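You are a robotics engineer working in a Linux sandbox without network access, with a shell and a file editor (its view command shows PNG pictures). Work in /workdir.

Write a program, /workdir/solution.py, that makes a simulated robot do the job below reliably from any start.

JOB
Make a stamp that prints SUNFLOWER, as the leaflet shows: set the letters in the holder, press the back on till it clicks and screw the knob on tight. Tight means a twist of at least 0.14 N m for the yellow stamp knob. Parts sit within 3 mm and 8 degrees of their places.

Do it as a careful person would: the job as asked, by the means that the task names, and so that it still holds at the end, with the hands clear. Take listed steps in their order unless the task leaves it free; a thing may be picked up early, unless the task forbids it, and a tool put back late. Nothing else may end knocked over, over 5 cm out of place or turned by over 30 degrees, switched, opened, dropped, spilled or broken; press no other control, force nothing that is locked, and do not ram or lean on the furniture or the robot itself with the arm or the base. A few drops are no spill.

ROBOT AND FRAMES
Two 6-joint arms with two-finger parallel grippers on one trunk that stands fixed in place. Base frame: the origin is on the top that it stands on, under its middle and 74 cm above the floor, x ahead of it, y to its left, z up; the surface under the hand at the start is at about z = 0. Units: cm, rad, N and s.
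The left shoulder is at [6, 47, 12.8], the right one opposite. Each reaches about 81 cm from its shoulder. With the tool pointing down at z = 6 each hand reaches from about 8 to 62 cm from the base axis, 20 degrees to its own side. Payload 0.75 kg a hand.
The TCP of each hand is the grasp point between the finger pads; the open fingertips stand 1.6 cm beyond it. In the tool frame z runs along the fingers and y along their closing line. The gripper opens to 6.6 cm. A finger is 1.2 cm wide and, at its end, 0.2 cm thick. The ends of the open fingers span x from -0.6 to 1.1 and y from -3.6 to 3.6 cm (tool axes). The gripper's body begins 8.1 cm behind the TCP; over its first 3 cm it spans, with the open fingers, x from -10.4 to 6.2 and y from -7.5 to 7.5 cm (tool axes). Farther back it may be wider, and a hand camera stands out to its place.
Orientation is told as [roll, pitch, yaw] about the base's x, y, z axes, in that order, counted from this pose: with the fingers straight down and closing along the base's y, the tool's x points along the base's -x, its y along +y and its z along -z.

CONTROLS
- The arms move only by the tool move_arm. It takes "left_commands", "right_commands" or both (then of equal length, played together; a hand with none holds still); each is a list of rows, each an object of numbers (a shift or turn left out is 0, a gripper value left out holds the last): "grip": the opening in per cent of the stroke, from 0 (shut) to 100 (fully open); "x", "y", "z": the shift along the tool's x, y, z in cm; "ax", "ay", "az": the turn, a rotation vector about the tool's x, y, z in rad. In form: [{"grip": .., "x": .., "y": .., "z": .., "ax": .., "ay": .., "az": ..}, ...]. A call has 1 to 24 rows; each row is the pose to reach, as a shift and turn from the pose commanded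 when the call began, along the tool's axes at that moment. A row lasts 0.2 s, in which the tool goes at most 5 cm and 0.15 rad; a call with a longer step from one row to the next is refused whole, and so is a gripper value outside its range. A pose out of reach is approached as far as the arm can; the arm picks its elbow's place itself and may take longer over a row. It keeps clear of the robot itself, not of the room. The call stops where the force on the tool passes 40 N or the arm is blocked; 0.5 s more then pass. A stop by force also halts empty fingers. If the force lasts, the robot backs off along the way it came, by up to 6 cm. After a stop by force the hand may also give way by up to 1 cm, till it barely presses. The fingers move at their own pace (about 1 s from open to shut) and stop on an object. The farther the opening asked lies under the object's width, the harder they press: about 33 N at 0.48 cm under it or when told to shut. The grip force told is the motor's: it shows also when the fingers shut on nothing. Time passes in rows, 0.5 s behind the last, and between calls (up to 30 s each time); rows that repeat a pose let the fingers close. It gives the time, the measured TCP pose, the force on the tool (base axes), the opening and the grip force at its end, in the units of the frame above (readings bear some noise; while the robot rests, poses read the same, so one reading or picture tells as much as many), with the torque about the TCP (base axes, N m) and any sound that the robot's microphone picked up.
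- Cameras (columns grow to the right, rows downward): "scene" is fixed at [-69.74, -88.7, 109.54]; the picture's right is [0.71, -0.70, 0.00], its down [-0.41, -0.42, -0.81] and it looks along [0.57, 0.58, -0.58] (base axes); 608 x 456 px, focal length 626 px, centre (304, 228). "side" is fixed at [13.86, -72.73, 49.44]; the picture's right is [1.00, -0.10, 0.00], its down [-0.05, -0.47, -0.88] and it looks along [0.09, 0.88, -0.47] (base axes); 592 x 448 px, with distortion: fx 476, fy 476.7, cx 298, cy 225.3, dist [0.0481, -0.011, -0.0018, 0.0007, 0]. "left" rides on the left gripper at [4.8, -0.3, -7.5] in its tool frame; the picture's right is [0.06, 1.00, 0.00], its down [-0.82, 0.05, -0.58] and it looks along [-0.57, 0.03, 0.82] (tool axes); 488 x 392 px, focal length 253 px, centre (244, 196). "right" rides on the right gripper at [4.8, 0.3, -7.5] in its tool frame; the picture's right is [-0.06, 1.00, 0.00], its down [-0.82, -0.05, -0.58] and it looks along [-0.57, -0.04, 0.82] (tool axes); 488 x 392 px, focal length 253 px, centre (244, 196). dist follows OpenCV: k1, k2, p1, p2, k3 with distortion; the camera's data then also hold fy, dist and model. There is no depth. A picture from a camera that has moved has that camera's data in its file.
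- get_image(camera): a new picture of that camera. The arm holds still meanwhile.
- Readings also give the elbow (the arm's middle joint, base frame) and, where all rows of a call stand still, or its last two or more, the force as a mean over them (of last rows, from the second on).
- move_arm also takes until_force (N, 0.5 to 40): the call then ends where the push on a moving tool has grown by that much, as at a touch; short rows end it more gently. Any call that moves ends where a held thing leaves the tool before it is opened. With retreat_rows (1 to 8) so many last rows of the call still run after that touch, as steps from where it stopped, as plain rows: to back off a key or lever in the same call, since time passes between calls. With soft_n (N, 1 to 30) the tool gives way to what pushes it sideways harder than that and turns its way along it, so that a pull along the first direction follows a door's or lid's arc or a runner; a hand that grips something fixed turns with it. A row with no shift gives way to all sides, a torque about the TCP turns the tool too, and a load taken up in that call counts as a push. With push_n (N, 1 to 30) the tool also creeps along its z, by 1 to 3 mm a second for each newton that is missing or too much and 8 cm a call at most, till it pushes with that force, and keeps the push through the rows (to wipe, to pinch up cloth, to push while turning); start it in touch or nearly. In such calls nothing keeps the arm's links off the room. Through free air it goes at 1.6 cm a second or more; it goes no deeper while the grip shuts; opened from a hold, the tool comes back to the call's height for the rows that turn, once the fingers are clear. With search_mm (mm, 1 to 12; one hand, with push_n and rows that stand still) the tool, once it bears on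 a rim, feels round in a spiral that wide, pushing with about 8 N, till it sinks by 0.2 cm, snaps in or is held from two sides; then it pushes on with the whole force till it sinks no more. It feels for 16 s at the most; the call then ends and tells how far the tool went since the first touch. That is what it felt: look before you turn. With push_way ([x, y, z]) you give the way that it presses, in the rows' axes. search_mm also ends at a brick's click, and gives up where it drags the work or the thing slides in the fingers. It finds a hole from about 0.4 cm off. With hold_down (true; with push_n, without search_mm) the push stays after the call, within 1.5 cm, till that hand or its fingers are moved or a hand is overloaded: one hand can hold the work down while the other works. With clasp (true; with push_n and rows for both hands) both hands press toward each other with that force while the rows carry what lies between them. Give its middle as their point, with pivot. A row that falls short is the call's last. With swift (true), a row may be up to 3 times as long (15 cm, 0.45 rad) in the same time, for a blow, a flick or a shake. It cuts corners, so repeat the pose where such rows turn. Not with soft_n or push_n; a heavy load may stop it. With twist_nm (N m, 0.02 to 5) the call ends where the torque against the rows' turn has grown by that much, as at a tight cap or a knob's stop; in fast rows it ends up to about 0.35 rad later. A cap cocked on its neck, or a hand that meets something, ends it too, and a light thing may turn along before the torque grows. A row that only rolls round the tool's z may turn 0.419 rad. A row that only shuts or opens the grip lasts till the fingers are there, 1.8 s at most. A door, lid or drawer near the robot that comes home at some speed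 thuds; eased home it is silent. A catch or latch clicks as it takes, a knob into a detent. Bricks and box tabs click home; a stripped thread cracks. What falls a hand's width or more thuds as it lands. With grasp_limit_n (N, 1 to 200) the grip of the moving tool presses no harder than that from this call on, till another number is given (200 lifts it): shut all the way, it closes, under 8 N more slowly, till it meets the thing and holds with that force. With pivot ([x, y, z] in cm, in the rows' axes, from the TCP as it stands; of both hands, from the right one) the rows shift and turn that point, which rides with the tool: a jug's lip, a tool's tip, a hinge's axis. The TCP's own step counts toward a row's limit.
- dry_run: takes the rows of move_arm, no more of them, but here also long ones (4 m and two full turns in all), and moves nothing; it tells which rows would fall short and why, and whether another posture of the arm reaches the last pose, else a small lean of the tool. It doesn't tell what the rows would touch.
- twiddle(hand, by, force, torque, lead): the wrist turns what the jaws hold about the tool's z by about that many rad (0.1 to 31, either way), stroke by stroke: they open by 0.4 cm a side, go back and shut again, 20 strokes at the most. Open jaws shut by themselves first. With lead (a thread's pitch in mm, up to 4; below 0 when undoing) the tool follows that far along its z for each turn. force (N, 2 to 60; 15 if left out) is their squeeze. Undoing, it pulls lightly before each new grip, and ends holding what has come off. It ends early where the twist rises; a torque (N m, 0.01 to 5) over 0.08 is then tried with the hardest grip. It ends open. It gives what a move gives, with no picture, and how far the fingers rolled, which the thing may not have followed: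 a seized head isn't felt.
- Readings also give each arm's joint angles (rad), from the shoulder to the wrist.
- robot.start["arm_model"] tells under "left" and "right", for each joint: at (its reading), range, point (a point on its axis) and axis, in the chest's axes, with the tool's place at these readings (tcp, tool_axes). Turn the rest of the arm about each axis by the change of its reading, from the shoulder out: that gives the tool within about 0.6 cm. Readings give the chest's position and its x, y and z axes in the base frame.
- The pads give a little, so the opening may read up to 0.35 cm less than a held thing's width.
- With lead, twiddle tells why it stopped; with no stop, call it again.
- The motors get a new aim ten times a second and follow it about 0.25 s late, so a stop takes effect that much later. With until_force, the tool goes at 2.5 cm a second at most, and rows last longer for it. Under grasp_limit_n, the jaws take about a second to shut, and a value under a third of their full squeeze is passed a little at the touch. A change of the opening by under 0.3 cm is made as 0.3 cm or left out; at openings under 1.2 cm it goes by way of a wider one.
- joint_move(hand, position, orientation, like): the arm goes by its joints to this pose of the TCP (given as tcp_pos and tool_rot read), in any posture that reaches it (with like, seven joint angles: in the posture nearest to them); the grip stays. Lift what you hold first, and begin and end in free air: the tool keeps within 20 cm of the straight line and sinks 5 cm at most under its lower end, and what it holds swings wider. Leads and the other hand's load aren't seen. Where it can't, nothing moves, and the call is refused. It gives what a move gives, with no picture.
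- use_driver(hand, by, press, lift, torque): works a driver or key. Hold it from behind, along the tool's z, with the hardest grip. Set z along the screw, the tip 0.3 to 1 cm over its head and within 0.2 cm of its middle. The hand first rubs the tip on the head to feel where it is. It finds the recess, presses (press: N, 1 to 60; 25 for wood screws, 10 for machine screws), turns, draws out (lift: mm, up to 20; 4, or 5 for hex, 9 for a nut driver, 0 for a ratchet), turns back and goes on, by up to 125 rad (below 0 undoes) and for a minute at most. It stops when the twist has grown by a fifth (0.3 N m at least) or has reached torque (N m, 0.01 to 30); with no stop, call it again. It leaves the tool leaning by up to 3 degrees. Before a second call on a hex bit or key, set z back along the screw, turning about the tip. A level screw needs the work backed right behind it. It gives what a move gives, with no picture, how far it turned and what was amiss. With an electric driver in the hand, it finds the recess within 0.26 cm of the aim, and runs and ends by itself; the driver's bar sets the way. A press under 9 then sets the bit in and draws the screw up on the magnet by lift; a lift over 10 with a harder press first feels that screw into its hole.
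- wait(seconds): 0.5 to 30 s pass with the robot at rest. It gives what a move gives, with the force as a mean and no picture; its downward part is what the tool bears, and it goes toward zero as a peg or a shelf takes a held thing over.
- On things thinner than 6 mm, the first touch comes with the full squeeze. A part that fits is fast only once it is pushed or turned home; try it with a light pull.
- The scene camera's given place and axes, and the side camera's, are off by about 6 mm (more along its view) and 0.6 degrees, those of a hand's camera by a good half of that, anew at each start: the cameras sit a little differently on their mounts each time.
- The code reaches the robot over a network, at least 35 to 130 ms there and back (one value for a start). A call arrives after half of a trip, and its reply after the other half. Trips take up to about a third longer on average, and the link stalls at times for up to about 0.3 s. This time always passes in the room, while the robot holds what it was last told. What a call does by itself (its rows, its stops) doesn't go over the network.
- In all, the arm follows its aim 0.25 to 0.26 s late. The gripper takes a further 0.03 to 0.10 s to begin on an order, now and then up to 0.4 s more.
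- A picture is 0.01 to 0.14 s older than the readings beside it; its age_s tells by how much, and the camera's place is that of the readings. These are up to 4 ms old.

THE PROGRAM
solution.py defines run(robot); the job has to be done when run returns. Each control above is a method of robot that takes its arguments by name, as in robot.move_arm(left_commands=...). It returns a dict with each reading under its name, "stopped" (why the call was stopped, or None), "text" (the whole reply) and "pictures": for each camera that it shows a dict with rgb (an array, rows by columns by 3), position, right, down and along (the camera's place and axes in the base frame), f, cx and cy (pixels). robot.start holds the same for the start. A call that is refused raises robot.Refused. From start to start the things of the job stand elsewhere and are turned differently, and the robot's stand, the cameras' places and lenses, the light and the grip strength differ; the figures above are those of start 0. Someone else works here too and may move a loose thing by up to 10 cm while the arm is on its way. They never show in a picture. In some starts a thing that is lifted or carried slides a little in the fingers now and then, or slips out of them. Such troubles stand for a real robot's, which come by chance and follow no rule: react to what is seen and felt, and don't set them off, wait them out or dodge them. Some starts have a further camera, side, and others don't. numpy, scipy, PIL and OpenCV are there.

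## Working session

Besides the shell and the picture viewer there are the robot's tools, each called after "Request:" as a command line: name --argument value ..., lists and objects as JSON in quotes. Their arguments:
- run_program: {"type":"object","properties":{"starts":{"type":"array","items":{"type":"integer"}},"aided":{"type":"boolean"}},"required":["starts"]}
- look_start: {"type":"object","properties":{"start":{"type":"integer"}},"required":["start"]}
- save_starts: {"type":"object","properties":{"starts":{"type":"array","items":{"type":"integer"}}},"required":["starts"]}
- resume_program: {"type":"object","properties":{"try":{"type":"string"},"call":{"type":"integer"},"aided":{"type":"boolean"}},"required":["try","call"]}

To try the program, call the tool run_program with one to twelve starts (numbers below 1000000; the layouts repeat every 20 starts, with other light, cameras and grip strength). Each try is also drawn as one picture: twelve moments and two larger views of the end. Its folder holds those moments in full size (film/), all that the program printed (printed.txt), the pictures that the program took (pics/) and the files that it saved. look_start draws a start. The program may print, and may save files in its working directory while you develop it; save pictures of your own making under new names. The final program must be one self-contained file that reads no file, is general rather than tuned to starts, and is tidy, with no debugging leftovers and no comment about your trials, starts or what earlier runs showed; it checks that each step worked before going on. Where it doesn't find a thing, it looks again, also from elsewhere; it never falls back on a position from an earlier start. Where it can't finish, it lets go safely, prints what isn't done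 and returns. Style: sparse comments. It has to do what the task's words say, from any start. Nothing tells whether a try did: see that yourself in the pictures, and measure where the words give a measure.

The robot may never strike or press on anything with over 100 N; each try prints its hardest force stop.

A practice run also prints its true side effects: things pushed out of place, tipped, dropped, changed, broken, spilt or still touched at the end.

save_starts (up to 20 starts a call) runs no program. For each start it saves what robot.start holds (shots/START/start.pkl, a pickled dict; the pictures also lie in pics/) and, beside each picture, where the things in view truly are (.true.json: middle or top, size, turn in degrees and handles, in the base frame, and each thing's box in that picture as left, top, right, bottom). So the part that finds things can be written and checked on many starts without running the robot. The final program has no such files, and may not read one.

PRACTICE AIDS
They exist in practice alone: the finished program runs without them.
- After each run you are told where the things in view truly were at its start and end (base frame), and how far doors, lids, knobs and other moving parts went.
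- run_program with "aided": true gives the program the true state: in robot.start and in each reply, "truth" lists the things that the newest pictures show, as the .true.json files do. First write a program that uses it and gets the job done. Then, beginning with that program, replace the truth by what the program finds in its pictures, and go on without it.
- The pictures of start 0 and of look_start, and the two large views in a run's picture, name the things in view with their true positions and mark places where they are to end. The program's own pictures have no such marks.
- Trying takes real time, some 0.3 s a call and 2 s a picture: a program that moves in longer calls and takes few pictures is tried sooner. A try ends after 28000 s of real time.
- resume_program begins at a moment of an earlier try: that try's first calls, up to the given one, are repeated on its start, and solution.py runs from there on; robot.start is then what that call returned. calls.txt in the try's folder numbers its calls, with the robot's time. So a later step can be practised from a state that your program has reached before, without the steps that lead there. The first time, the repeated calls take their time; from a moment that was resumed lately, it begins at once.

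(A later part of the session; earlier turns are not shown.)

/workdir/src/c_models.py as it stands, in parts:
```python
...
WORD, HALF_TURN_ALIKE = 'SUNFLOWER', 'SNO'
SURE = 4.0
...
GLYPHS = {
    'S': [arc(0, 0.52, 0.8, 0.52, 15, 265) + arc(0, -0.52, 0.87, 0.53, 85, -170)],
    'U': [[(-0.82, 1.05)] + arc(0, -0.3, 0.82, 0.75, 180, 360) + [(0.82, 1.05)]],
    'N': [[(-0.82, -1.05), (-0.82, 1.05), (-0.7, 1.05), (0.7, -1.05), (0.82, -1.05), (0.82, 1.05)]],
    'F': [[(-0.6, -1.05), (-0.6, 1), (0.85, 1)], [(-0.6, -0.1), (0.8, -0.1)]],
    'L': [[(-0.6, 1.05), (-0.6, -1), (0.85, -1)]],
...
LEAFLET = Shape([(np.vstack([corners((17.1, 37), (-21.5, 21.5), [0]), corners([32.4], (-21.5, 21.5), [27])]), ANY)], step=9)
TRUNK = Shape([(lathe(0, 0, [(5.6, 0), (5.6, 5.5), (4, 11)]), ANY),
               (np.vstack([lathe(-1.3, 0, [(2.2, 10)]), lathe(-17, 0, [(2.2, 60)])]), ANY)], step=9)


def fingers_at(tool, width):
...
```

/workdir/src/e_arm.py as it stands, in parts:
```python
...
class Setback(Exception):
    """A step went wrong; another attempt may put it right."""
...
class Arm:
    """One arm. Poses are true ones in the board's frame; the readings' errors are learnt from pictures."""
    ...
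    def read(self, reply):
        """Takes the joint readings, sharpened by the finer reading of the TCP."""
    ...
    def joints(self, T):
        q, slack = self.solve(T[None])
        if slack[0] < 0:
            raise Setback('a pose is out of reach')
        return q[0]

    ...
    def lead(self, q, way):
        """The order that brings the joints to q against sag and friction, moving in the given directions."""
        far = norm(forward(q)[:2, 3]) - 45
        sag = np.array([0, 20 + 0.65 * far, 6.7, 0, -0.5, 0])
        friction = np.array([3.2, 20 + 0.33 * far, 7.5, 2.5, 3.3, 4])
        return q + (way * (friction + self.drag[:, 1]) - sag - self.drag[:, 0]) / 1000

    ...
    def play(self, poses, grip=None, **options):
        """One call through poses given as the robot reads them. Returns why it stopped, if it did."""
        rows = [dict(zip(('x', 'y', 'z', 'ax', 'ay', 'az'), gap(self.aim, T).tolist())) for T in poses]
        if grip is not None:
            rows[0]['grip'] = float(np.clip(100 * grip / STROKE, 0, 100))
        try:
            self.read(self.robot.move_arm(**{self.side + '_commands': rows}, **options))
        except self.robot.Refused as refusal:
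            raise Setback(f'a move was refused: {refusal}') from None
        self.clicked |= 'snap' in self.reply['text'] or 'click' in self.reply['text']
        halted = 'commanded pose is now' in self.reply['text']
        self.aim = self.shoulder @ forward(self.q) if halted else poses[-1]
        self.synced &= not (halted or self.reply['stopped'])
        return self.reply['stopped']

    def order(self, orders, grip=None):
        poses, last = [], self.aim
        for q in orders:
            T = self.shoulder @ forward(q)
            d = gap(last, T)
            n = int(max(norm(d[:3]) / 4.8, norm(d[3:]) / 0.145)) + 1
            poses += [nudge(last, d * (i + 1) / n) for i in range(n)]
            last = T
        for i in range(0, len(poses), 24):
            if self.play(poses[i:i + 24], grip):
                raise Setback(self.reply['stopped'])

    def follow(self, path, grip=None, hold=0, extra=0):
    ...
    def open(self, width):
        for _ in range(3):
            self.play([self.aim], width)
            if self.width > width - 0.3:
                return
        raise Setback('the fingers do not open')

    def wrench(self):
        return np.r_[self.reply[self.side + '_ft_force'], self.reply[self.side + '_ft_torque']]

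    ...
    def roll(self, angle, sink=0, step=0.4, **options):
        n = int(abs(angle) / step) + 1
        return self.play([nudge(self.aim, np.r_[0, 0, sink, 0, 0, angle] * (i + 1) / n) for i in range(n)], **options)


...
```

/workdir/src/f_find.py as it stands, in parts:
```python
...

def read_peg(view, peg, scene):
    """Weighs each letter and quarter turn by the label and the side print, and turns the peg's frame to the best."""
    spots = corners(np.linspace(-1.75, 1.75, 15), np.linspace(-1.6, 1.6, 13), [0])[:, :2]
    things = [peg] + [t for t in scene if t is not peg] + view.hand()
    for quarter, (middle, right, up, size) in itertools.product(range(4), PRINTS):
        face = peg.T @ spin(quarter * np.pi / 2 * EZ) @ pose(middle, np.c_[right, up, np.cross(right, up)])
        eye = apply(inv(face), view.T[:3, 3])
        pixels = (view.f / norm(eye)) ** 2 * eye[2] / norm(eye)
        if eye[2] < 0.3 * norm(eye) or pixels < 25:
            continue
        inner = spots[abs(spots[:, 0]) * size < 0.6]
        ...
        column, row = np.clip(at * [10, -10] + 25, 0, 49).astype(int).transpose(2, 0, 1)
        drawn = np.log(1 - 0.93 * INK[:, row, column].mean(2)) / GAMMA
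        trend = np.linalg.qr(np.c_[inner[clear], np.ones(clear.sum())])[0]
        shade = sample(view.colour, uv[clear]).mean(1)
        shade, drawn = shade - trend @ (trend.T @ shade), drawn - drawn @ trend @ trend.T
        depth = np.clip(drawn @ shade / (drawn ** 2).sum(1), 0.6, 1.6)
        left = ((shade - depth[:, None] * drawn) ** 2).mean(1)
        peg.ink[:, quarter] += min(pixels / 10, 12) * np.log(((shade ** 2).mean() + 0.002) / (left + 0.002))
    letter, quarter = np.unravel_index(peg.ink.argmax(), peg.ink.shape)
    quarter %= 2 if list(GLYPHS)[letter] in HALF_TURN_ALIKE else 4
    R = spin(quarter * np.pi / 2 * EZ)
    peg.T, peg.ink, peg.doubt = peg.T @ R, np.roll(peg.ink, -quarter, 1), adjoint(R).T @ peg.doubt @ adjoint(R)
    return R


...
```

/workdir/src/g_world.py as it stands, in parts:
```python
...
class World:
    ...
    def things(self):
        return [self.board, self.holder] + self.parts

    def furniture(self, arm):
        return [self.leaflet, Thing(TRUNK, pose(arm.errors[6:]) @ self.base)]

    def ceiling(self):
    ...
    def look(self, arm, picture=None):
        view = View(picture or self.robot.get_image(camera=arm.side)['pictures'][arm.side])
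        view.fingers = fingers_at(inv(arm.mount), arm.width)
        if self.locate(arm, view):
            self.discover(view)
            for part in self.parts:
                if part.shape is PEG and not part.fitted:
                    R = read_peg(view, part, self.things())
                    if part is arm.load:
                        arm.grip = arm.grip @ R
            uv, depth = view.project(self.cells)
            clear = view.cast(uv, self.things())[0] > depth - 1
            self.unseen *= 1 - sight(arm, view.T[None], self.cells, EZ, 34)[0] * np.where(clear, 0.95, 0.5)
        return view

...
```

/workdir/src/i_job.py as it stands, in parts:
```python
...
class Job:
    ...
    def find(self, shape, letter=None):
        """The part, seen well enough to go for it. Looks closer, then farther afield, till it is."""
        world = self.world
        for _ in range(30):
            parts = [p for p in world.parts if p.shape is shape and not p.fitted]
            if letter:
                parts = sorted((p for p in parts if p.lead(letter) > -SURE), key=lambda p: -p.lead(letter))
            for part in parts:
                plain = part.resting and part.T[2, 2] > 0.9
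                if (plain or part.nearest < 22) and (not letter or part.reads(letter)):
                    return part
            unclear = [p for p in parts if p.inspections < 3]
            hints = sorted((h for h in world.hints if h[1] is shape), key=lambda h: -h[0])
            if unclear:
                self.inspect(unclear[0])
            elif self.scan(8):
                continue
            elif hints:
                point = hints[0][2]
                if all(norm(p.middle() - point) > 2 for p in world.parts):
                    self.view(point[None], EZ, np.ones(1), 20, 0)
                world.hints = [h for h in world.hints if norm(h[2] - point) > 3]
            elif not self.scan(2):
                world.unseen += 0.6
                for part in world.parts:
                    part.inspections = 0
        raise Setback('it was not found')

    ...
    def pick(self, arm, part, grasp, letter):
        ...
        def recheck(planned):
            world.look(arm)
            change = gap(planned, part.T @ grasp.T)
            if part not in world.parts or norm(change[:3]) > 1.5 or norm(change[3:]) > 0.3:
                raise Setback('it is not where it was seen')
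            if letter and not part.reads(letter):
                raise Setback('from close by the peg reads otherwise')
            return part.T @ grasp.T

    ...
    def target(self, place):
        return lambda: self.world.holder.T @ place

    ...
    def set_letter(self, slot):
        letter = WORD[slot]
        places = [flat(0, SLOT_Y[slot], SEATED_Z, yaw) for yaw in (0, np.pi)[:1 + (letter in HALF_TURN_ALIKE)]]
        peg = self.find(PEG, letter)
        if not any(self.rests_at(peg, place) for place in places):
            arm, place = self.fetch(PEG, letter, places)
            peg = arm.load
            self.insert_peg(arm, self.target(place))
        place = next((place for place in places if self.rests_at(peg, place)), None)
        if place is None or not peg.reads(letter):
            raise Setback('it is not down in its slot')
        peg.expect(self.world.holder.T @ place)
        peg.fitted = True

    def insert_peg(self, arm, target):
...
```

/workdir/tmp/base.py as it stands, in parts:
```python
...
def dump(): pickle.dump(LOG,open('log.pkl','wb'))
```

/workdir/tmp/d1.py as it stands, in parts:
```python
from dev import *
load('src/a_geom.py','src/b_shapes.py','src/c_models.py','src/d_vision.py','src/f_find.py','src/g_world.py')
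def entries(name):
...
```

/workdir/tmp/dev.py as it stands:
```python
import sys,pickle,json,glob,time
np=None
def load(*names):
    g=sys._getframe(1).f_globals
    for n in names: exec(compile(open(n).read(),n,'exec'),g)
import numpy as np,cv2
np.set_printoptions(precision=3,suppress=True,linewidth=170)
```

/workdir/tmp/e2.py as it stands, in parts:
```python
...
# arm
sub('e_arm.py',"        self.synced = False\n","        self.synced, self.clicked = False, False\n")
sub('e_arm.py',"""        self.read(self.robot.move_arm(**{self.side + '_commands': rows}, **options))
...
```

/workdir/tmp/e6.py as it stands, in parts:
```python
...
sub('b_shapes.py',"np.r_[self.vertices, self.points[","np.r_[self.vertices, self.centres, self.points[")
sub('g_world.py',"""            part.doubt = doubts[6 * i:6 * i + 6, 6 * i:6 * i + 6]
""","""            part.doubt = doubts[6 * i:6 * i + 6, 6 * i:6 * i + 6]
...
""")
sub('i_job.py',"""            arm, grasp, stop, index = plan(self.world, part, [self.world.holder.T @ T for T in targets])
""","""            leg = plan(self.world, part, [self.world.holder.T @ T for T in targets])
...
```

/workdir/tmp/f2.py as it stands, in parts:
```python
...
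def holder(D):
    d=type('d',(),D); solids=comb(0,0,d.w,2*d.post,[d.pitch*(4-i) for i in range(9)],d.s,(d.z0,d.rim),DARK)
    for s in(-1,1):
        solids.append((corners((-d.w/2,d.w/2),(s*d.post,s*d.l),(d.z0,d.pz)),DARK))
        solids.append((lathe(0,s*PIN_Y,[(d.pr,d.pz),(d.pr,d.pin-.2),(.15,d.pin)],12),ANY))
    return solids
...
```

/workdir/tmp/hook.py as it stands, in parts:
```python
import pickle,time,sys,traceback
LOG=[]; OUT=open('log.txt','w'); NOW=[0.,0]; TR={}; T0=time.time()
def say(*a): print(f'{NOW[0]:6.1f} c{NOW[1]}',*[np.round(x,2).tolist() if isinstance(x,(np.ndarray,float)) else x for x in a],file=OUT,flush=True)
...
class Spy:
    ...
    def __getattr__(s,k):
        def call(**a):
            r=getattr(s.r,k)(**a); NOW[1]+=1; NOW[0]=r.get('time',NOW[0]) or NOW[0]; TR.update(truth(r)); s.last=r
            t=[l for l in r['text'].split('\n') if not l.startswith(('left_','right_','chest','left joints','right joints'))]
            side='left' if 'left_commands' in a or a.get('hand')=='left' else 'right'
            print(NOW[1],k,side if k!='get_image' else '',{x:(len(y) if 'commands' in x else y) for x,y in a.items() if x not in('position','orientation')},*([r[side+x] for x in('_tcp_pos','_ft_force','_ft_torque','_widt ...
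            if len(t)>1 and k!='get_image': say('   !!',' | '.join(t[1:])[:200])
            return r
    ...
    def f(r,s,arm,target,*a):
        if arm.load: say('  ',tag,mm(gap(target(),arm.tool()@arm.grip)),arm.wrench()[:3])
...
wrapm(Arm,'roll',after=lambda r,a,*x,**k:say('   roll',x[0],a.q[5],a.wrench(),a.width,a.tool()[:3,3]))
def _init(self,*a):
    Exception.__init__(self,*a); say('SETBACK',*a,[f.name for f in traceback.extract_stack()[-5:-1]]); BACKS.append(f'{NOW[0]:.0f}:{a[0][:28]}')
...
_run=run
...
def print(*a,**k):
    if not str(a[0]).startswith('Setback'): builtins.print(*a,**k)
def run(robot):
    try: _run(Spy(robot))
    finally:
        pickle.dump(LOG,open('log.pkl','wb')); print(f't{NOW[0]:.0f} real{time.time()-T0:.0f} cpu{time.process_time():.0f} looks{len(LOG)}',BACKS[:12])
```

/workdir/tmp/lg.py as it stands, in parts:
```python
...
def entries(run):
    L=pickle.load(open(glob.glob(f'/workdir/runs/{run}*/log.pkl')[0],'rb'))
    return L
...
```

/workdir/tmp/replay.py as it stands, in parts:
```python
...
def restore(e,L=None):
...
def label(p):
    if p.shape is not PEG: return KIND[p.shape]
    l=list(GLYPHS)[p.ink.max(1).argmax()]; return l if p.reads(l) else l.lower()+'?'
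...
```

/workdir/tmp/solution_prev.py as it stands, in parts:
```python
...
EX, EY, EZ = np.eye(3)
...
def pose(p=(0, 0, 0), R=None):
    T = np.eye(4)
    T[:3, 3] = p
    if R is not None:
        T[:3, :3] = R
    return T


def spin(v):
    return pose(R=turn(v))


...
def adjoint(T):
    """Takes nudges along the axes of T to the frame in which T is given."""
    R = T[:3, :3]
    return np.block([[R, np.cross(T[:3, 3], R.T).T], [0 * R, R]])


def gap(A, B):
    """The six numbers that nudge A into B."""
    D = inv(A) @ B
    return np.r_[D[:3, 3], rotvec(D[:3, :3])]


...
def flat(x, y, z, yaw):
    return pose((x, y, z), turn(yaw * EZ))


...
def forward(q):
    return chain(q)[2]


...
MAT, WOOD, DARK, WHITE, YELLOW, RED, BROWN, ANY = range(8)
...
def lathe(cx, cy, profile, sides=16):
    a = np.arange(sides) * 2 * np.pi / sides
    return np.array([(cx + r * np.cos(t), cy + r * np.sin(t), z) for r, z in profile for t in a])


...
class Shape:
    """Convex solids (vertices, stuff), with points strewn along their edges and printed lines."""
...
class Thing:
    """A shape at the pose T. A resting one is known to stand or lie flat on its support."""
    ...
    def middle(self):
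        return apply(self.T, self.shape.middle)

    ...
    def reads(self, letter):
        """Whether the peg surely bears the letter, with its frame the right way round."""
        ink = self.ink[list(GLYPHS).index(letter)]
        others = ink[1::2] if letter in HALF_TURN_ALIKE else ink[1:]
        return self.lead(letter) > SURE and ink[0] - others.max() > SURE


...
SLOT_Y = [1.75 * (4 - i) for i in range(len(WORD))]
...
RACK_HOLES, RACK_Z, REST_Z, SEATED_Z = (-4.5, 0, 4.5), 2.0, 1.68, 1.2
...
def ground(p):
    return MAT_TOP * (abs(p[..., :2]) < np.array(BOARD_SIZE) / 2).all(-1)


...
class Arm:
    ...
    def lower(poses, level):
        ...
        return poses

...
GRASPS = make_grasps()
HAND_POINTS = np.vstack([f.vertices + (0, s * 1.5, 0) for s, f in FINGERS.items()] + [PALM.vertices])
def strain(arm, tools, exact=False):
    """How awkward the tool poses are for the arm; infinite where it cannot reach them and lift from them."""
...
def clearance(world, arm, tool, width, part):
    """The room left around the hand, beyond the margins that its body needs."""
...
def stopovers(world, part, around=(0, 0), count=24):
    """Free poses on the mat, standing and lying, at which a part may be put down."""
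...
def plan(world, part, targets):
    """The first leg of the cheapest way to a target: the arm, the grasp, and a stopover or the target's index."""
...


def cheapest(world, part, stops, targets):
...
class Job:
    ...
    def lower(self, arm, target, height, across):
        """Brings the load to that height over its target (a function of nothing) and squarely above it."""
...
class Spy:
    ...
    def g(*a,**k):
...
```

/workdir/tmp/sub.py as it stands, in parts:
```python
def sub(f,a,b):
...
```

View /workdir/shots/3/pics/000_scene.png

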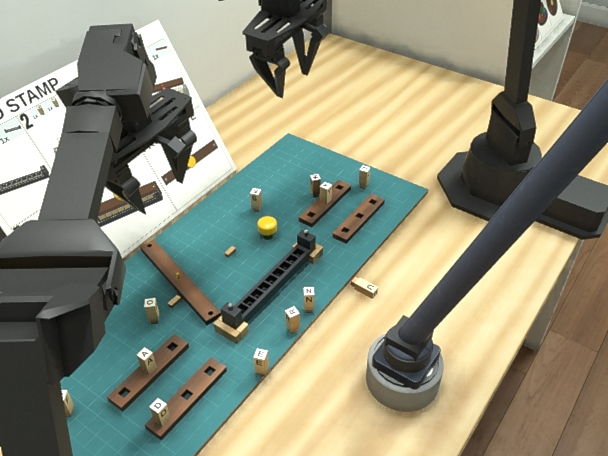

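```bash
cd /workdir; cat > tmp/e1.py <<'E'
import sys; sys.path.insert(0,'tmp')
from sub import sub
sub('c_models.py',"""TRUNK = Shape([(lathe(0, 0, [(5.6, 0), (5.6, 5.5), (4, 11)]), ANY),
               (np.vstack([lathe(-1.3, 0, [(2.2, 10)]), lathe(-17, 0, [(2.2, 60)])]), ANY)], step=9)
""","""TRUNK = Shape([(lathe(0, 0, [(5.6, 0), (5.6, 5.5), (4, 11)]), ANY),
               (np.vstack([lathe(-1.3, 0, [(2.2, 10)]), lathe(-17, 0, [(2.2, 60)])]), ANY)], step=9)
SHOULDER = Shape([(lathe(0, 0, [(10, -12.8), (10, 5)]), ANY)], step=9)
""")
sub('g_world.py',"""        return [self.leaflet, Thing(TRUNK, pose(arm.errors[6:]) @ self.base)]
""","""        shift = pose(arm.errors[6:])
        return [self.leaflet, Thing(TRUNK, shift @ self.base), Thing(SHOULDER, shift @ arm.stand)]
""")
sub('e_arm.py',"""        self.clicked |= 'snap' in self.reply['text'] or 'click' in self.reply['text']
        halted = 'commanded pose is now' in self.reply['text']
        self.aim = self.shoulder @ forward(self.q) if halted else poses[-1]
        self.synced &= not (halted or self.reply['stopped'])
        return self.reply['stopped']
""","""        text, measured = self.reply['text'], self.shoulder @ forward(self.q)
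        self.clicked |= 'snap' in text or 'click' in text
        lag = gap(measured, poses[-1])
        short = 'out of reach' in text or norm(lag[:3]) > 5 or norm(lag[3:]) > 0.4
        halted = short or 'commanded pose is now' in text
        self.aim = measured if halted else poses[-1]
        self.synced &= not (halted or self.reply['stopped'])
        return self.reply['stopped'] or short and 'the arm fell short of a pose'
""")
sub('e_arm.py',"""            if self.play(poses[i:i + 24], grip):
                raise Setback(self.reply['stopped'])
""","""            if why := self.play(poses[i:i + 24], grip):
                raise Setback(why)
""")
sub('e_arm.py',"""        if slack[0] < 0:
""","""        if slack[0] < -0.04:
""")
# reading
sub('f_find.py',"""def read_peg(view, peg, scene):
    \"\"\"Weighs each letter and quarter turn by the label and the side print, and turns the peg's frame to the best.\"\"\"
""","""def read_peg(view, peg, scene):
    \"\"\"Weighs each letter and quarter turn by the label and the side print.\"\"\"
""")
sub('f_find.py',"""    letter, quarter = np.unravel_index(peg.ink.argmax(), peg.ink.shape)
    quarter %= 2 if list(GLYPHS)[letter] in HALF_TURN_ALIKE else 4
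    R = spin(quarter * np.pi / 2 * EZ)
    peg.T, peg.ink, peg.doubt = peg.T @ R, np.roll(peg.ink, -quarter, 1), adjoint(R).T @ peg.doubt @ adjoint(R)
    return R
""","""

def orient_peg(peg):
    \"\"\"Turns the peg's frame to the quarter that its print suits best.\"\"\"
    letter, quarter = np.unravel_index((peg.ink + (1, 0, 0, 0)).argmax(), peg.ink.shape)
    quarter %= 2 if list(GLYPHS)[letter] in HALF_TURN_ALIKE else 4
    R = spin(quarter * np.pi / 2 * EZ)
    peg.T, peg.ink, peg.doubt = peg.T @ R, np.roll(peg.ink, -quarter, 1), adjoint(R).T @ peg.doubt @ adjoint(R)
""")
sub('g_world.py',"""                    R = read_peg(view, part, self.things())
                    if part is arm.load:
                        arm.grip = arm.grip @ R
""","""                    read_peg(view, part, self.things())
                    if part is not arm.load:
                        orient_peg(part)
""")
sub('i_job.py',"""                plain = part.resting and part.T[2, 2] > 0.9
                if (plain or part.nearest < 22) and (not letter or part.reads(letter)):
                    return part
""","""                plain = part.resting and part.T[2, 2] > 0.9
                known = not letter or part.reads(letter) or not plain and part.lead(letter) > SURE
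                if known and (plain or part.nearest < 22):
                    return part
""")
sub('i_job.py',"""            if letter and not part.reads(letter):
                raise Setback('from close by the peg reads otherwise')
""","""            if letter and part.lead(letter) < SURE:
                raise Setback('from close by the peg reads otherwise')
""")
sub('i_job.py',"""            peg = arm.load
            self.insert_peg(arm, self.target(place))
""","""            peg = arm.load
            if not peg.reads(letter):
                raise Setback('it is not sure which way round the peg is')
            self.insert_peg(arm, self.target(place))
""")
E
python tmp/e1.py; python - <<'E'
s=open('/workdir/tmp/hook.py').read()
s=s.replace("""            t=[l for l in r['text'].split('\\n') if not l.startswith(('left_','right_','chest','left joints','right joints'))]""","""            t=[l for l in r['text'].split('\\n') if not l.startswith(('left_','right_','chest','left joints','right joints','stops so far'))]
            if NOW[0]>CUT[0]: CUT[0]=1e9; raise KeyboardInterrupt""")
s=s.replace("LOG=[]; OUT","CUT=[1300]; MOVES=[]; LOG=[]; OUT")
s=s.replace("""    try: _run(Spy(robot))
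    finally:
        pickle.dump(LOG,open('log.pkl','wb'));""","""    try: _run(Spy(robot))
    except KeyboardInterrupt: print('CUT')
    finally:
        pickle.dump(LOG,open('log.pkl','wb')); pickle.dump(MOVES,open('moves.pkl','wb'));""")
s=s.replace("def _init(self,*a):","""_order=Arm.order
def order(self,orders,grip=None):
    q=self.q; _order(self,orders,grip)
    MOVES.append(dict(side=self.side,call=NOW[1],who=[f.name for f in traceback.extract_stack()[-7:-1]],q0=q,orders=np.array(orders),q1=self.q,w=self.wrench(),drag=self.drag.copy(),load=bool(self.load),raw=self.reply[self.side+'_joint angles']))
Arm.order=order
def _init(self,*a):""")
open('/workdir/tmp/hook.py','w').write(s)
E
grep -n "read_peg" tmp/*.py | head; ./mk.sh tmp/hook.py
```

```text
tmp/d3.py:14:            if shape is PEG: read_peg(v,p,S.things()); l,m1,m2=p.reading()
tmp/e1.py:36:sub('f_find.py',"""def read_peg(view, peg, scene):
tmp/e1.py:38:""","""def read_peg(view, peg, scene):
tmp/e1.py:55:sub('g_world.py',"""                    R = read_peg(view, part, self.things())
tmp/e1.py:58:""","""                    read_peg(view, part, self.things())
tmp/solution_prev.py:890:def read_peg(view, peg, scene):
tmp/solution_prev.py:1110:                    R = read_peg(view, part, self.things())
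1953 solution.py
```

Request:
run_program --starts '[3,8]' --aided true

```text
start 3: the program ran to its end; ended at 673 s after 399 calls; force stops 0; side effects: none; picture: runs/022_start3/film.png
truly, at the start (base frame, cm): letter o peg middle [34.5, 12.7, 3.1], turned -47.0 degrees; letter f peg middle [32.8, 30.0, 3.1], turned 125.0 degrees; letter s peg middle [37.7, -15.5, 3.1], turned 18.0 degrees; letter w peg middle [31.5, -24.6, 3.1], turned -37.0 degrees; letter e peg middle [16.0, 10.6, 3.1], turned -160.0 degrees; letter r peg middle [16.8, 2.4, 3.1], turned -24.0 degrees; letter n peg middle [17.1, -2.1, 3.1], turned 38.0 degrees; letter l peg middle [25.6, -31.7, 3.1], turned 98.0 degrees; letter u peg middle [12.9, -10.9, 0.8], turned 88.0 degrees; stamp back middle [36.9, 5.0, 2.0], turned -16.0 degrees; yellow stamp knob middle [32.0, -11.3, 2.7], turned -180.0 degrees; letter a peg middle [28.5, 19.5, 3.3], turned -90.0 degrees; letter holder middle [24.0, -2.0, 4.1], turned -90.0 degrees; stamp board middle [31.5, -2.0, 1.4], turned -90.0 degrees; letter y peg middle [28.5, -23.5, 3.3], turned -90.0 degrees; letter d peg middle [21.5, 24.0, 3.3], turned -90.0 degrees
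truly, at the end (base frame, cm): letter o peg middle [24.0, -3.7, 3.4], turned -90.0 degrees; letter f peg middle [24.0, -0.2, 3.4], turned -91.0 degrees; letter s peg middle [24.0, 5.0, 3.4], turned 90.0 degrees; letter w peg middle [24.0, -5.5, 3.4], turned -90.0 degrees; letter e peg middle [24.0, -7.2, 3.4], turned -90.0 degrees; letter r peg middle [24.0, -9.0, 3.4], turned -90.0 degrees; letter n peg middle [24.0, 1.5, 3.4], turned 90.0 degrees; letter l peg middle [24.0, -2.0, 3.4], turned -90.0 degrees; letter u peg middle [24.0, 3.3, 3.4], turned -90.0 degrees; stamp back middle [24.0, -2.0, 6.6], turned -90.0 degrees; yellow stamp knob middle [24.0, -2.0, 8.5], turned 5.0 degrees; letter y peg middle [28.5, -23.5, 3.3], turned -90.0 degrees; letter d peg middle [21.5, 24.0, 3.3], turned -90.0 degrees; letter a peg middle [28.5, 19.5, 3.3], turned -90.0 degrees
t673 real1108 cpu64 looks105 []

start 8: the program ran to its end; ended at 485 s after 266 calls; force stops 0; side effects: none; picture: runs/022_start8/film.png
truly, at the start (base frame, cm): letter o peg middle [32.4, 25.8, 3.1], turned 19.0 degrees; letter f peg middle [33.5, 48.3, 3.1], turned -52.0 degrees; letter s peg middle [34.1, 5.9, 3.1], turned 8.0 degrees; letter w peg middle [36.0, -15.7, 3.1], turned 6.0 degrees; letter e peg middle [20.9, 28.8, 3.1], turned -18.0 degrees; letter r peg middle [16.8, 32.9, 2.2], turned 137.0 degrees; letter n peg middle [17.3, -2.8, 2.2], turned 165.0 degrees; letter l peg middle [15.5, 18.1, 0.8], turned -150.0 degrees; letter u peg middle [21.0, 3.8, 3.1], turned -113.0 degrees; stamp back middle [45.6, 21.7, 2.0], turned 64.0 degrees; yellow stamp knob middle [45.3, -3.8, 2.7], turned -145.0 degrees; letter y peg middle [33.5, -8.5, 3.3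], turned -90.0 degrees; letter a peg middle [33.5, 34.5, 3.3], turned -90.0 degrees; letter holder middle [29.0, 13.0, 4.1], turned -90.0 degrees; stamp board middle [36.5, 13.0, 1.4], turned -90.0 degrees; letter d peg middle [26.5, 39.0, 3.3], turned -90.0 degrees
truly, at the end (base frame, cm): letter o peg middle [29.0, 11.2, 3.4], turned -91.0 degrees; letter f peg middle [29.0, 14.7, 3.4], turned -89.0 degrees; letter s peg middle [29.0, 20.0, 3.4], turned -90.0 degrees; letter w peg middle [29.0, 9.5, 3.4], turned -90.0 degrees; letter e peg middle [29.0, 7.7, 3.4], turned -91.0 degrees; letter r peg middle [29.0, 5.9, 3.4], turned -90.0 degrees; letter n peg middle [29.0, 16.5, 3.4], turned -90.0 degrees; letter l peg middle [15.5, 18.1, 0.8], turned -150.0 degrees; letter u peg middle [29.0, 18.2, 3.4], turned -90.0 degrees; stamp back middle [45.6, 21.7, 2.0], turned 64.0 degrees; yellow stamp knob middle [45.3, -3.8, 2.7], turned -145.0 degrees; letter d peg middle [26.5, 39.0, 3.3], turned -90.0 degrees; letter a peg middle [33.5, 34.5, 3.3], turned -90.0 degrees
Not done: the letter L is not set; the steps after that were left out.
t485 real732 cpu84 looks87 ['236:no way was found to grip and', '240:no way was found to grip and', '249:no way was found to grip and', '436:no way was found to grip and', '441:no way was found to grip and', '445:no way was found to grip and', '450:no way was found to grip and', '455:no way was found to grip and', '460:no way was found to grip and', '465:no way was found to grip and', '470:no way was found to grip and', '475:no way was found to grip and']
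```

```bash
cd /workdir; cat tmp/replay.py; grep -v "!!" runs/022_start8/log.txt | awk '{c=substr($2,2)+0; if (c>=118 && c<=150) print}' | cut -c1-200 | head -30
```

```text
from lg import *
class Lens: pass
def restore(e,L=None):
    parts,armv,holder,*hk=pickle.loads(e['state'])
    w=World.__new__(World); w.rng=np.random.default_rng(0)
    w.board,w.holder,w.leaflet=Thing(BOARD,np.eye(4)),Thing(SHAPES[hk[0]] if hk else HOLDER,holder),Thing(LEAFLET,np.eye(4))
    w.parts,w.hints=[],[]; w.cells=corners(np.arange(-33,22,3),np.arange(-54,55,3),[2]); w.unseen=np.zeros(len(w.cells))
    a=Arm.__new__(Arm); vars(a).update(armv); a.load=None
    v=View(picture(e)); v.T=a.mount; v.fingers=fingers_at(inv(a.mount),STROKE); a.lens=v; a.window=np.ones(v.size[::-1],np.float32)
    for k,d,held in parts:
        p=Thing(SHAPES[k],None); vars(p).update(d); w.parts.append(p)
        if held: a.load=p
    w.arms=[a]; w.base=a.stand@inv(a.shoulder)
    return w,a
KIND={v:k for k,v in SHAPES.items()}
def label(p):
    if p.shape is not PEG: return KIND[p.shape]
    l=list(GLYPHS)[p.ink.max(1).argmax()]; return l if p.reads(l) else l.lower()+'?'
def err(e,p):
    if e['B'] is None: return 0
    return min(norm(np.array(t['centre'])-e['B']-p.middle()) for n,t in e['truth'].items() if KIND[p.shape] in n)
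SH={}
_refit=World.refit
def refit(s,v,p,*a):
    r=_refit(s,v,p,*a); SH[id(p)]=r[0]; return r
World.refit=refit
def replay(e):
    w,a=restore(e); old=list(w.parts); SH.clear(); v=w.look(a,picture(e)); return w,a,v,old
if __name__=='__main__':
    L=entries(sys.argv[1]); idx=[j for a in sys.argv[2:] for j in (range(*map(int,a.split('-'))) if '-' in a else [int(a)])]
    for i in idx:
        e=L[i]; w,a,v,old=replay(e)
        print(i,' '.join(f"{'+' if p not in old else ''}{label(p)}{'' if p.resting else '~'}{'*' if p is a.load else ''}:{SH.get(id(p),0):.2f}/{10*err(e,p):.0f}" for p in w.parts if id(p) in SH or p not in old),*[f'LOST {label(p)}:{SH.get(id(p),0):.2f}' for p in old if p not in w.parts])
        for p in w.parts:
            if p not in old and err(e,p)>.5: print('    FALSE',p.middle(),p.T[:3,2],p.heights().min(),[round(p.distance(t),2) for t in w.things()[:2]])
 217.1 c118 look 36 l 0.4s 0.96/697 h0 mv [-1.2, 1.2, 1.0] A:0.94/a1 back~:1.00/1
 217.1 c118 >> scan 8
 220.4 c120 look 37 l 0.7s 0.94/762 h38 mv [0.9, -0.7, -0.0] S:0.98/s1 O:1.00/o1 back~:1.00/0 E:0.90/e1
 220.4 c120 >> scan 8
 223.7 c122 look 38 l 0.7s 0.95/631 h181 mv [0.3, 0.1, -0.2] S:1.00/s1 F:1.00/f1 back~:0.91/0 Y:0.79/y1 w?:0.48/f51 U:1.00/u1 N:1.00/n1
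 223.7 c122 >> scan 8
 226.6 c124 look 39 l 1.2s 0.94/613 h106 mv [-0.4, -0.3, -0.2] S:1.00/s1 O:0.88/o1 A:0.96/a1 F:0.96/f1 back~:1.00/0 E:0.85/e1 R:0.95/r1 U:1.00/u1 N:1.00/n1
 226.6 c124 >> scan 8
 230.9 c126 look 40 l 1.0s 0.94/210 h0 mv [1.8, 1.3, -1.7] D:0.88/d1 E:1.00/e1 R:0.92/r1 +l?:0.00/l1
 230.9 c126 >> inspect l?
 235.8 c128 look 41 l 1.3s 0.92/515 h28 mv [0.4, -1.3, 0.1] S:1.00/s1 O:0.84/o1 A:0.91/a1 back~:1.00/0 D:0.89/d1 E:0.94/e1 R:0.92/r1 l?:0.98/l1
 235.8 c128 SETBACK no way was found to grip and place it ['make', 'g', 'set_letter', 'fetch']
 235.8 c128 >> set_letter 4
 235.8 c128 >> inspect l?
 240.1 c130 look 42 l 1.0s 0.93/591 h55 mv [-0.5, 0.0, 0.2] S:1.00/s0 O:0.89/o1 A:0.96/a1 back~:1.00/0 D:0.90/d1 E:0.95/e1 U:1.00/u1 l?:1.00/l1
 240.1 c130 SETBACK no way was found to grip and place it ['make', 'g', 'set_letter', 'fetch']
 240.1 c130 >> set_letter 4
 240.1 c130 >> inspect l?
 249.2 c133 look 43 l 1.5s 0.94/519 h122 mv [-1.7, -0.5, -0.5] S:0.93/s1 F:1.00/f1 Y:1.00/y1 W:0.89/w1 U:0.99/u1 N:1.00/n1 l?:0.96/l1
 249.2 c133 SETBACK no way was found to grip and place it ['make', 'g', 'set_letter', 'fetch']
 249.2 c133 >> set_letter 5
 249.2 c133 PLAN O [-4.09, 12.81, 3.05] up1.00 left pitch -15.17 cost 0.0 final 0.0s
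 257.4 c136 look 44 l 0.5s 0.95/597 h32 mv [1.0, 0.1, 1.6] S:1.00/s1 O:0.98/o1 A:0.93/a1 back~:0.99/0
 260.0 c138 look 45 l 0.8s 0.96/493 h77 mv [0.4, 0.3, 0.3] S:1.00/s1 O:0.96/o1 back~:0.83/0 U:1.00/u1
 265.9 c143 look 46 l 1.2s 0.95/633 h10 mv [-0.7, -0.2, -0.4] O*:1.00/o1 A:0.98/a1 back~:0.99/0 D:1.00/d1
 265.9 c143    picked 1.39 [1.4, 0.0, -1.0, 6.6, -19.4, -2.9]
 271.7 c145 look 47 l 1.1s 0.91/398 h64 mv [-0.1, 0.3, -0.1] O*:0.96/o1 F:0.80/f1 back~:1.00/0 Y:1.00/y1 r?:0.61/f42
 274.8 c147 look 48 l 0.9s 0.91/396 h92 mv [0.2, -0.0, 0.0] O*:0.91/o1 F:0.93/f1 Y:0.96/y1 r?:0.58/f42
 274.8 c147    lower [-0.7, -0.1, 45.0, -5.9, 6.3, 0.7] [0.8, -0.7, 2.0]
 277.7 c149 look 49 l 0.5s 0.90/374 h104 mv [-0.2, 0.1, 0.3] O*:0.94/o1 F:0.99/f1 Y:0.85/y1 N:1.00/n1
```

View /workdir/shots/8/pics/000_scene.png

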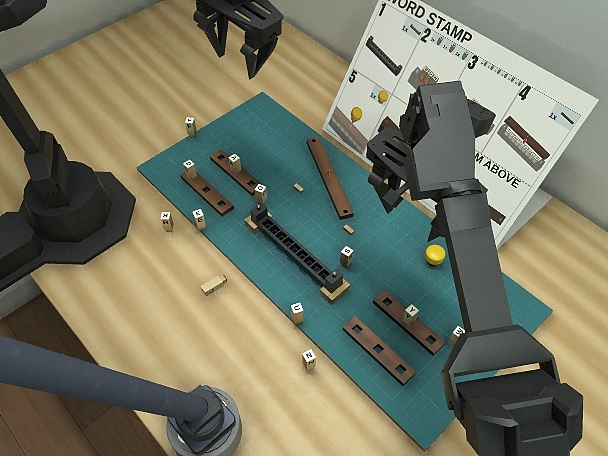

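```bash
cd /workdir; cat > tmp/pl.py <<'E'
from replay import *
def both(L,i):
    w,a=restore(L[i]); 
    o=next(e for e in L[i::-1] if e['side']!=a.side); b=restore(o)[1]; b.load=None
    w.arms=sorted([a,b],key=lambda x:x.side); return w
if __name__=='__main__':
    L=entries(sys.argv[1]); w=both(L,int(sys.argv[2])); want=sys.argv[3]
    np.set_printoptions(precision=2,suppress=True,linewidth=160)
    print([(label(p),p.middle().round(1).tolist()) for p in w.parts if not p.fitted])
    part=next(p for p in w.parts if label(p).lower().startswith(want.lower()) and len(label(p))<=max(2,len(want))); print(part.T,part.resting)
    G=GRASPS[part.shape]; tools=part.T@np.array([g.T for g in G])
    low=tools[...,2,:3]@HAND_POINTS.T+tools[...,2,3:]
    us=(tools[...,2,2]<-0.45)&(low.min(1)>ground(tools[...,:3,3])-0.3)
    for i in np.nonzero(tools[:,2,2]<-0.45)[0]:
        c=[strain(a,tools[i:i+1])[0] for a in w.arms]
        print(i,us[i],round(low[i].min(),2),'z',tools[i,:3,2],np.array(c),np.array([clearance(w,a,tools[i],G[i].width+0.7,part) for a in w.arms]),'in part',G[i].T[:3,2],G[i].T[:3,1])
E
python tmp/pl.py 022_start8 -1 l | cut -c1-170
```

```text
[('A', [-3.0, 21.5, 3.2]), ('back', [9.1, 8.7, 2.0]), ('Y', [-3.0, -21.5, 3.2]), ('knob', [8.8, -16.8, 2.6]), ('r?', [-7.5, -2.4, 3.0]), ('D', [-10.0, 26.1, 3.2]), ('l?',
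[[  0.11  -0.    -0.99 -18.93]
 [  0.99   0.     0.11   4.94]
 [  0.    -1.     0.     0.75]
 [  0.     0.     0.     1.  ]] True
57 True 0.06 z [-0.7   0.08 -0.71] [1.64  inf] [0.06 0.06] in part [0.   0.71 0.71] [-1.  0.  0.]
58 True 0.23 z [-0.7   0.08 -0.71] [1.64  inf] [0.23 0.23] in part [0.   0.71 0.71] [-1.  0.  0.]
59 True 0.41 z [-0.7   0.08 -0.71] [1.64  inf] [0.41 0.41] in part [0.   0.71 0.71] [-1.  0.  0.]
60 True 0.08 z [-0.5   0.06 -0.86] [0.71  inf] [0.08 0.08] in part [0.   0.87 0.5 ] [-1.  0.  0.]
61 True 0.29 z [-0.5   0.06 -0.86] [0.7 inf] [0.29 0.29] in part [0.   0.87 0.5 ] [-1.  0.  0.]
62 True 0.51 z [-0.5   0.06 -0.86] [0.7 inf] [0.51 0.51] in part [0.   0.87 0.5 ] [-1.  0.  0.]
63 True 0.15 z [-0.26  0.03 -0.97] [0.26  inf] [0.15 0.15] in part [0.   0.97 0.26] [-1.  0.  0.]
64 True 0.39 z [-0.26  0.03 -0.97] [0.26  inf] [0.39 0.39] in part [0.   0.97 0.26] [-1.  0.  0.]
65 True 0.63 z [-0.26  0.03 -0.97] [0.26  inf] [0.63 0.63] in part [0.   0.97 0.26] [-1.  0.  0.]
66 True 0.25 z [-0.  0. -1.] [1.76  inf] [0.26 0.26] in part [ 0.  1. -0.] [-1.  0.  0.]
67 True 0.5 z [-0.  0. -1.] [1.76  inf] [0.51 0.51] in part [ 0.  1. -0.] [-1.  0.  0.]
68 True 0.75 z [-0.  0. -1.] [1.76  inf] [0.76 0.76] in part [ 0.  1. -0.] [-1.  0.  0.]
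69 True 0.17 z [ 0.25 -0.03 -0.97] [inf inf] [0.17 0.17] in part [ 0.    0.97 -0.26] [-1.  0.  0.]
70 True 0.41 z [ 0.25 -0.03 -0.97] [inf inf] [0.41 0.41] in part [ 0.    0.97 -0.26] [-1.  0.  0.]
71 True 0.65 z [ 0.25 -0.03 -0.97] [inf inf] [0.65 0.65] in part [ 0.    0.97 -0.26] [-1.  0.  0.]
72 True 0.1 z [ 0.49 -0.05 -0.87] [inf inf] [0.1 0.1] in part [ 0.    0.87 -0.5 ] [-1.  0.  0.]
73 True 0.32 z [ 0.49 -0.05 -0.87] [inf inf] [0.32 0.32] in part [ 0.    0.87 -0.5 ] [-1.  0.  0.]
74 True 0.53 z [ 0.49 -0.05 -0.87] [inf inf] [0.54 0.54] in part [ 0.    0.87 -0.5 ] [-1.  0.  0.]
75 False -0.55 z [ 0.7  -0.08 -0.71] [inf inf] [-1.06 -1.06] in part [ 0.    0.71 -0.71] [-1.  0.  0.]
76 False -0.38 z [ 0.7  -0.08 -0.71] [inf inf] [-0.98 -0.98] in part [ 0.    0.71 -0.71] [-1.  0.  0.]
77 True -0.2 z [ 0.7  -0.08 -0.71] [inf inf] [-0.8 -0.8] in part [ 0.    0.71 -0.71] [-1.  0.  0.]
78 False -4.3 z [ 0.86 -0.1  -0.5 ] [inf inf] [-0.95 -0.95] in part [ 0.    0.5  -0.87] [-1.  0.  0.]
79 False -4.17 z [ 0.86 -0.1  -0.5 ] [inf inf] [-1.07 -1.07] in part [ 0.    0.5  -0.87] [-1.  0.  0.]
80 False -4.05 z [ 0.86 -0.1  -0.5 ] [inf inf] [-1.06 -1.06] in part [ 0.    0.5  -0.87] [-1.  0.  0.]
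204 False -0.38 z [ 0.86 -0.1  -0.5 ] [inf inf] [-0.98 -0.98] in part [ 0.    0.5  -0.87] [ 1. -0.  0.]
205 True -0.25 z [ 0.86 -0.1  -0.5 ] [inf inf] [-0.85 -0.85] in part [ 0.    0.5  -0.87] [ 1. -0.  0.]
206 True -0.13 z [ 0.86 -0.1  -0.5 ] [inf inf] [-0.73 -0.73] in part [ 0.    0.5  -0.87] [ 1. -0.  0.]
207 True 0.06 z [ 0.7  -0.08 -0.71] [inf inf] [0.06 0.06] in part [ 0.    0.71 -0.71] [ 1. -0.  0.]
208 True 0.23 z [ 0.7  -0.08 -0.71] [inf inf] [0.23 0.23] in part [ 0.    0.71 -0.71] [ 1. -0.  0.]
209 True 0.41 z [ 0.7  -0.08 -0.71] [inf inf] [0.41 0.41] in part [ 0.    0.71 -0.71] [ 1. -0.  0.]
210 True 0.08 z [ 0.49 -0.05 -0.87] [inf inf] [0.08 0.08] in part [ 0.    0.87 -0.5 ] [ 1. -0.  0.]
211 True 0.3 z [ 0.49 -0.05 -0.87] [inf inf] [0.3 0.3] in part [ 0.    0.87 -0.5 ] [ 1. -0.  0.]
212 True 0.51 z [ 0.49 -0.05 -0.87] [inf inf] [0.51 0.51] in part [ 0.    0.87 -0.5 ] [ 1. -0.  0.]
213 True 0.15 z [ 0.25 -0.03 -0.97] [inf inf] [0.15 0.15] in part [ 0.    0.97 -0.26] [ 1. -0.  0.]
214 True 0.39 z [ 0.25 -0.03 -0.97] [inf inf] [0.39 0.39] in part [ 0.    0.97 -0.26] [ 1. -0.  0.]
215 True 0.63 z [ 0.25 -0.03 -0.97] [inf inf] [0.63 0.63] in part [ 0.    0.97 -0.26] [ 1. -0.  0.]
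216 True 0.26 z [-0.  0. -1.] [1.13  inf] [0.26 0.26] in part [ 0.  1. -0.] [ 1. -0.  0.]
217 True 0.51 z [-0.  0. -1.] [1.13  inf] [0.51 0.51] in part [ 0.  1. -0.] [ 1. -0.  0.]
218 True 0.76 z [-0.  0. -1.] [1.13  inf] [0.76 0.76] in part [ 0.  1. -0.] [ 1. -0.  0.]
219 True 0.17 z [-0.26  0.03 -0.97] [0.78  inf] [0.17 0.17] in part [0.   0.97 0.26] [ 1. -0.  0.]
220 True 0.41 z [-0.26  0.03 -0.97] [0.78  inf] [0.41 0.41] in part [0.   0.97 0.26] [ 1. -0.  0.]
221 True 0.65 z [-0.26  0.03 -0.97] [0.78  inf] [0.65 0.65] in part [0.   0.97 0.26] [ 1. -0.  0.]
222 True 0.1 z [-0.5   0.06 -0.86] [1.85  inf] [-2.24 -2.24] in part [0.   0.87 0.5 ] [ 1. -0.  0.]
223 True 0.32 z [-0.5   0.06 -0.86] [1.85  inf] [-1.99 -1.99] in part [0.   0.87 0.5 ] [ 1. -0.  0.]
224 True 0.53 z [-0.5   0.06 -0.86] [1.85  inf] [-1.77 -1.77] in part [0.   0.87 0.5 ] [ 1. -0.  0.]
225 False -0.63 z [-0.7   0.08 -0.71] [3.43  inf] [-2.67 -2.67] in part [0.   0.71 0.71] [ 1. -0.  0.]
226 False -0.45 z [-0.7   0.08 -0.71] [3.43  inf] [-2.67 -2.67] in part [0.   0.71 0.71] [ 1. -0.  0.]
227 True -0.27 z [-0.7   0.08 -0.71] [3.43  inf] [-2.67 -2.67] in part [0.   0.71 0.71] [ 1. -0.  0.]
228 True 0.3 z [-0.  0. -1.] [0.57  inf] [0.3 0.3] in part [ 0.  1. -0.] [0. 0. 1.]
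229 True 0.3 z [-0.  0. -1.] [0.45  inf] [0.3 0.3] in part [ 0.  1. -0.] [-0. -0. -1.]
```

```bash
cd /workdir; grep -o "c[0-9]* look [0-9]* .\|[+A-Z]*[ ]*[a-z]?[~*]*:[0-9.]*/[a-z][0-9][0-9]" runs/022_start8/log.txt | awk '/look/{l=$0;next}{print l,$0}' | head -20; cat > tmp/pl2.py <<'E'
from pl import *
L=entries(sys.argv[1]); w=both(L,int(sys.argv[2])); want=sys.argv[3]; slot=int(sys.argv[4])
part=next(p for p in w.parts if label(p).lower().startswith(want.lower()) and len(label(p))<=2)
tg=[w.holder.T@flat(0,SLOT_Y[slot],SEATED_Z,0)]
def show():
    r=plan(w,part,tg); print(r and (r[0].side,r[1].T[:3,2].round(2),r[2] is not None and r[2].round(2)))
show(); w.parts=[p for p in w.parts if label(p) not in('r?','w?')]; show()
E
python tmp/pl2.py 022_start8 -1 l 4
```

```text
c14 look 6 l +w?:0.00/s98
c16 look 7 l  w?:0.89/s90
c27 look 8 l  w?:0.84/s86
c27 look 8 l +r?:0.00/s72
c29 look 9 l  w?:0.53/s97
c29 look 9 l LOST r?:0.33/s72
c31 look 10 l  w?:0.91/s96
c50 look 18 l  w?:0.93/u95
c53 look 19 l  w?:0.92/u86
c63 look 20 l  w?:0.91/u81
c79 look 26 l  w?:0.95/n71
c88 look 27 l  w?:0.89/n66
c102 look 33 l  s?:0.90/f58
c110 look 34 l  w?:0.88/f51
c122 look 38 l  w?:0.48/f51
c145 look 47 l  r?:0.61/f42
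c147 look 48 l  r?:0.58/f42
None
None
```

```bash
cd /workdir; cat tmp/lg.py | head -40; python tmp/lg.py 022_start8 1 2 6r 6 7r 7 
```

```text
from dev import *
load(*sorted(glob.glob('/workdir/src/[a-i]_*.py')))
SHAPES={'peg':PEG,'back':BACK,'knob':KNOB,'holder':HOLDER,'stamp':STAMP,'board':BOARD}
def entries(run):
    L=pickle.load(open(glob.glob(f'/workdir/runs/{run}*/log.pkl')[0],'rb'))
    return L
def picture(e):
    p=e['pic']; return dict(p,rgb=cv2.imdecode(p['rgb'],1)) if p['rgb'].ndim<3 else p
def mkview(e):
    v=View(picture(e)); v.T=e['T']; v.fingers=fingers_at(inv(e['mount']),e['w']); return v
def things(e): return [Thing(SHAPES[n],T) for n,T in e['things']]
def overlay(v,sc,show,S=2,gam=.75):
    im=cv2.resize((255*(v.rgb[...,::-1]/255)**gam).clip(0,255).astype(np.uint8),None,fx=S,fy=S,interpolation=cv2.INTER_CUBIC)
    for t in show:
        ed=visible_edges(v,t,sc,3. if t.shape.radius<8 else 5.)
        if not len(ed.points): continue
        m=find_marks(v,t,ed,2); r=misfit(v,t,m)[0]; uv=v.project(apply(t.T,ed.points))[0]
        for p,w,x in zip(uv,m.weight,r): cv2.circle(im,tuple(((p+.5)*S*8-4).astype(int)),9,(0,255,0) if w>.1 and abs(x)<1 else (0,0,255) if w>.1 else (255,0,255),-1,cv2.LINE_AA,3)
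    return im
def grid(ims,cols,out='/workdir/tmp/a.png'):
    while len(ims)%cols: ims.append(ims[0]*0)
    cv2.imwrite(out,np.vstack([np.hstack(ims[i:i+cols]) for i in range(0,len(ims),cols)]))
if __name__=='__main__':
    L=entries(sys.argv[1]); S=float(sys.argv[2]); ims=[]
    for a in sys.argv[4:]:
        e=L[int(a.rstrip('r'))]; v=mkview(e); sc=things(e)
        im=overlay(v,sc,[] if a[-1]=='r' else sc[1:],S)[:int(300*S)][::-1,::-1].copy(); cv2.putText(im,a,(5,15),0,.5,(0,0,255),1)
        for t,l in zip(sc[2:],e['labels']):
            uv,d=v.project(t.middle())
            if d>1 and v.inside(uv) and a[-1]!='r': cv2.putText(im,l,(int((488-uv[0])*S)+12,int((300-uv[1])*S)),0,.5,(0,255,255),1)
        ims.append(im)
    grid(ims,int(sys.argv[3]))
```

View /workdir/tmp/a.png

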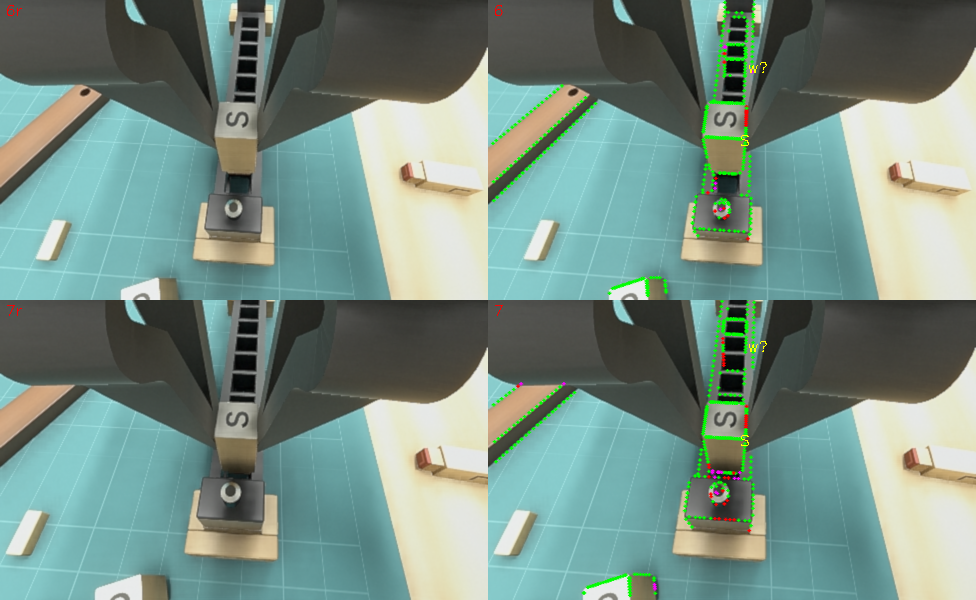

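```bash
cd /workdir; cat > tmp/pl3.py <<'E'
from pl import *
import dev,collections
L=entries(sys.argv[1]); w=both(L,int(sys.argv[2])); want=sys.argv[3]; slot=int(sys.argv[4])
part=next(p for p in w.parts if label(p).lower().startswith(want.lower()) and len(label(p))<=2)
tg=[w.holder.T@flat(0,SLOT_Y[slot],SEATED_Z,0)]
w.parts=[p for p in w.parts if label(p) not in('r?','w?')]
g=plan.__globals__; c0=g['clearance']; C=[]
def cl(w,a,T,wd,p):
    r=c0(w,a,T,wd,p); C.append((a.side,T[:3,3].round(0).tolist(),round(r,2))); return r
g['clearance']=cl
st=stopovers(w,part); print(len(st),collections.Counter(round(T[2,2]) for T in st))
print(cheapest(w,part,st,tg),len(C)); print(C[:12]); print(C[-5:])
E
python tmp/pl3.py 022_start8 -1 l 4 | cut -c1-900
```

```text
192 Counter({1: 135, 0: 57})
None 0
[]
[]
```

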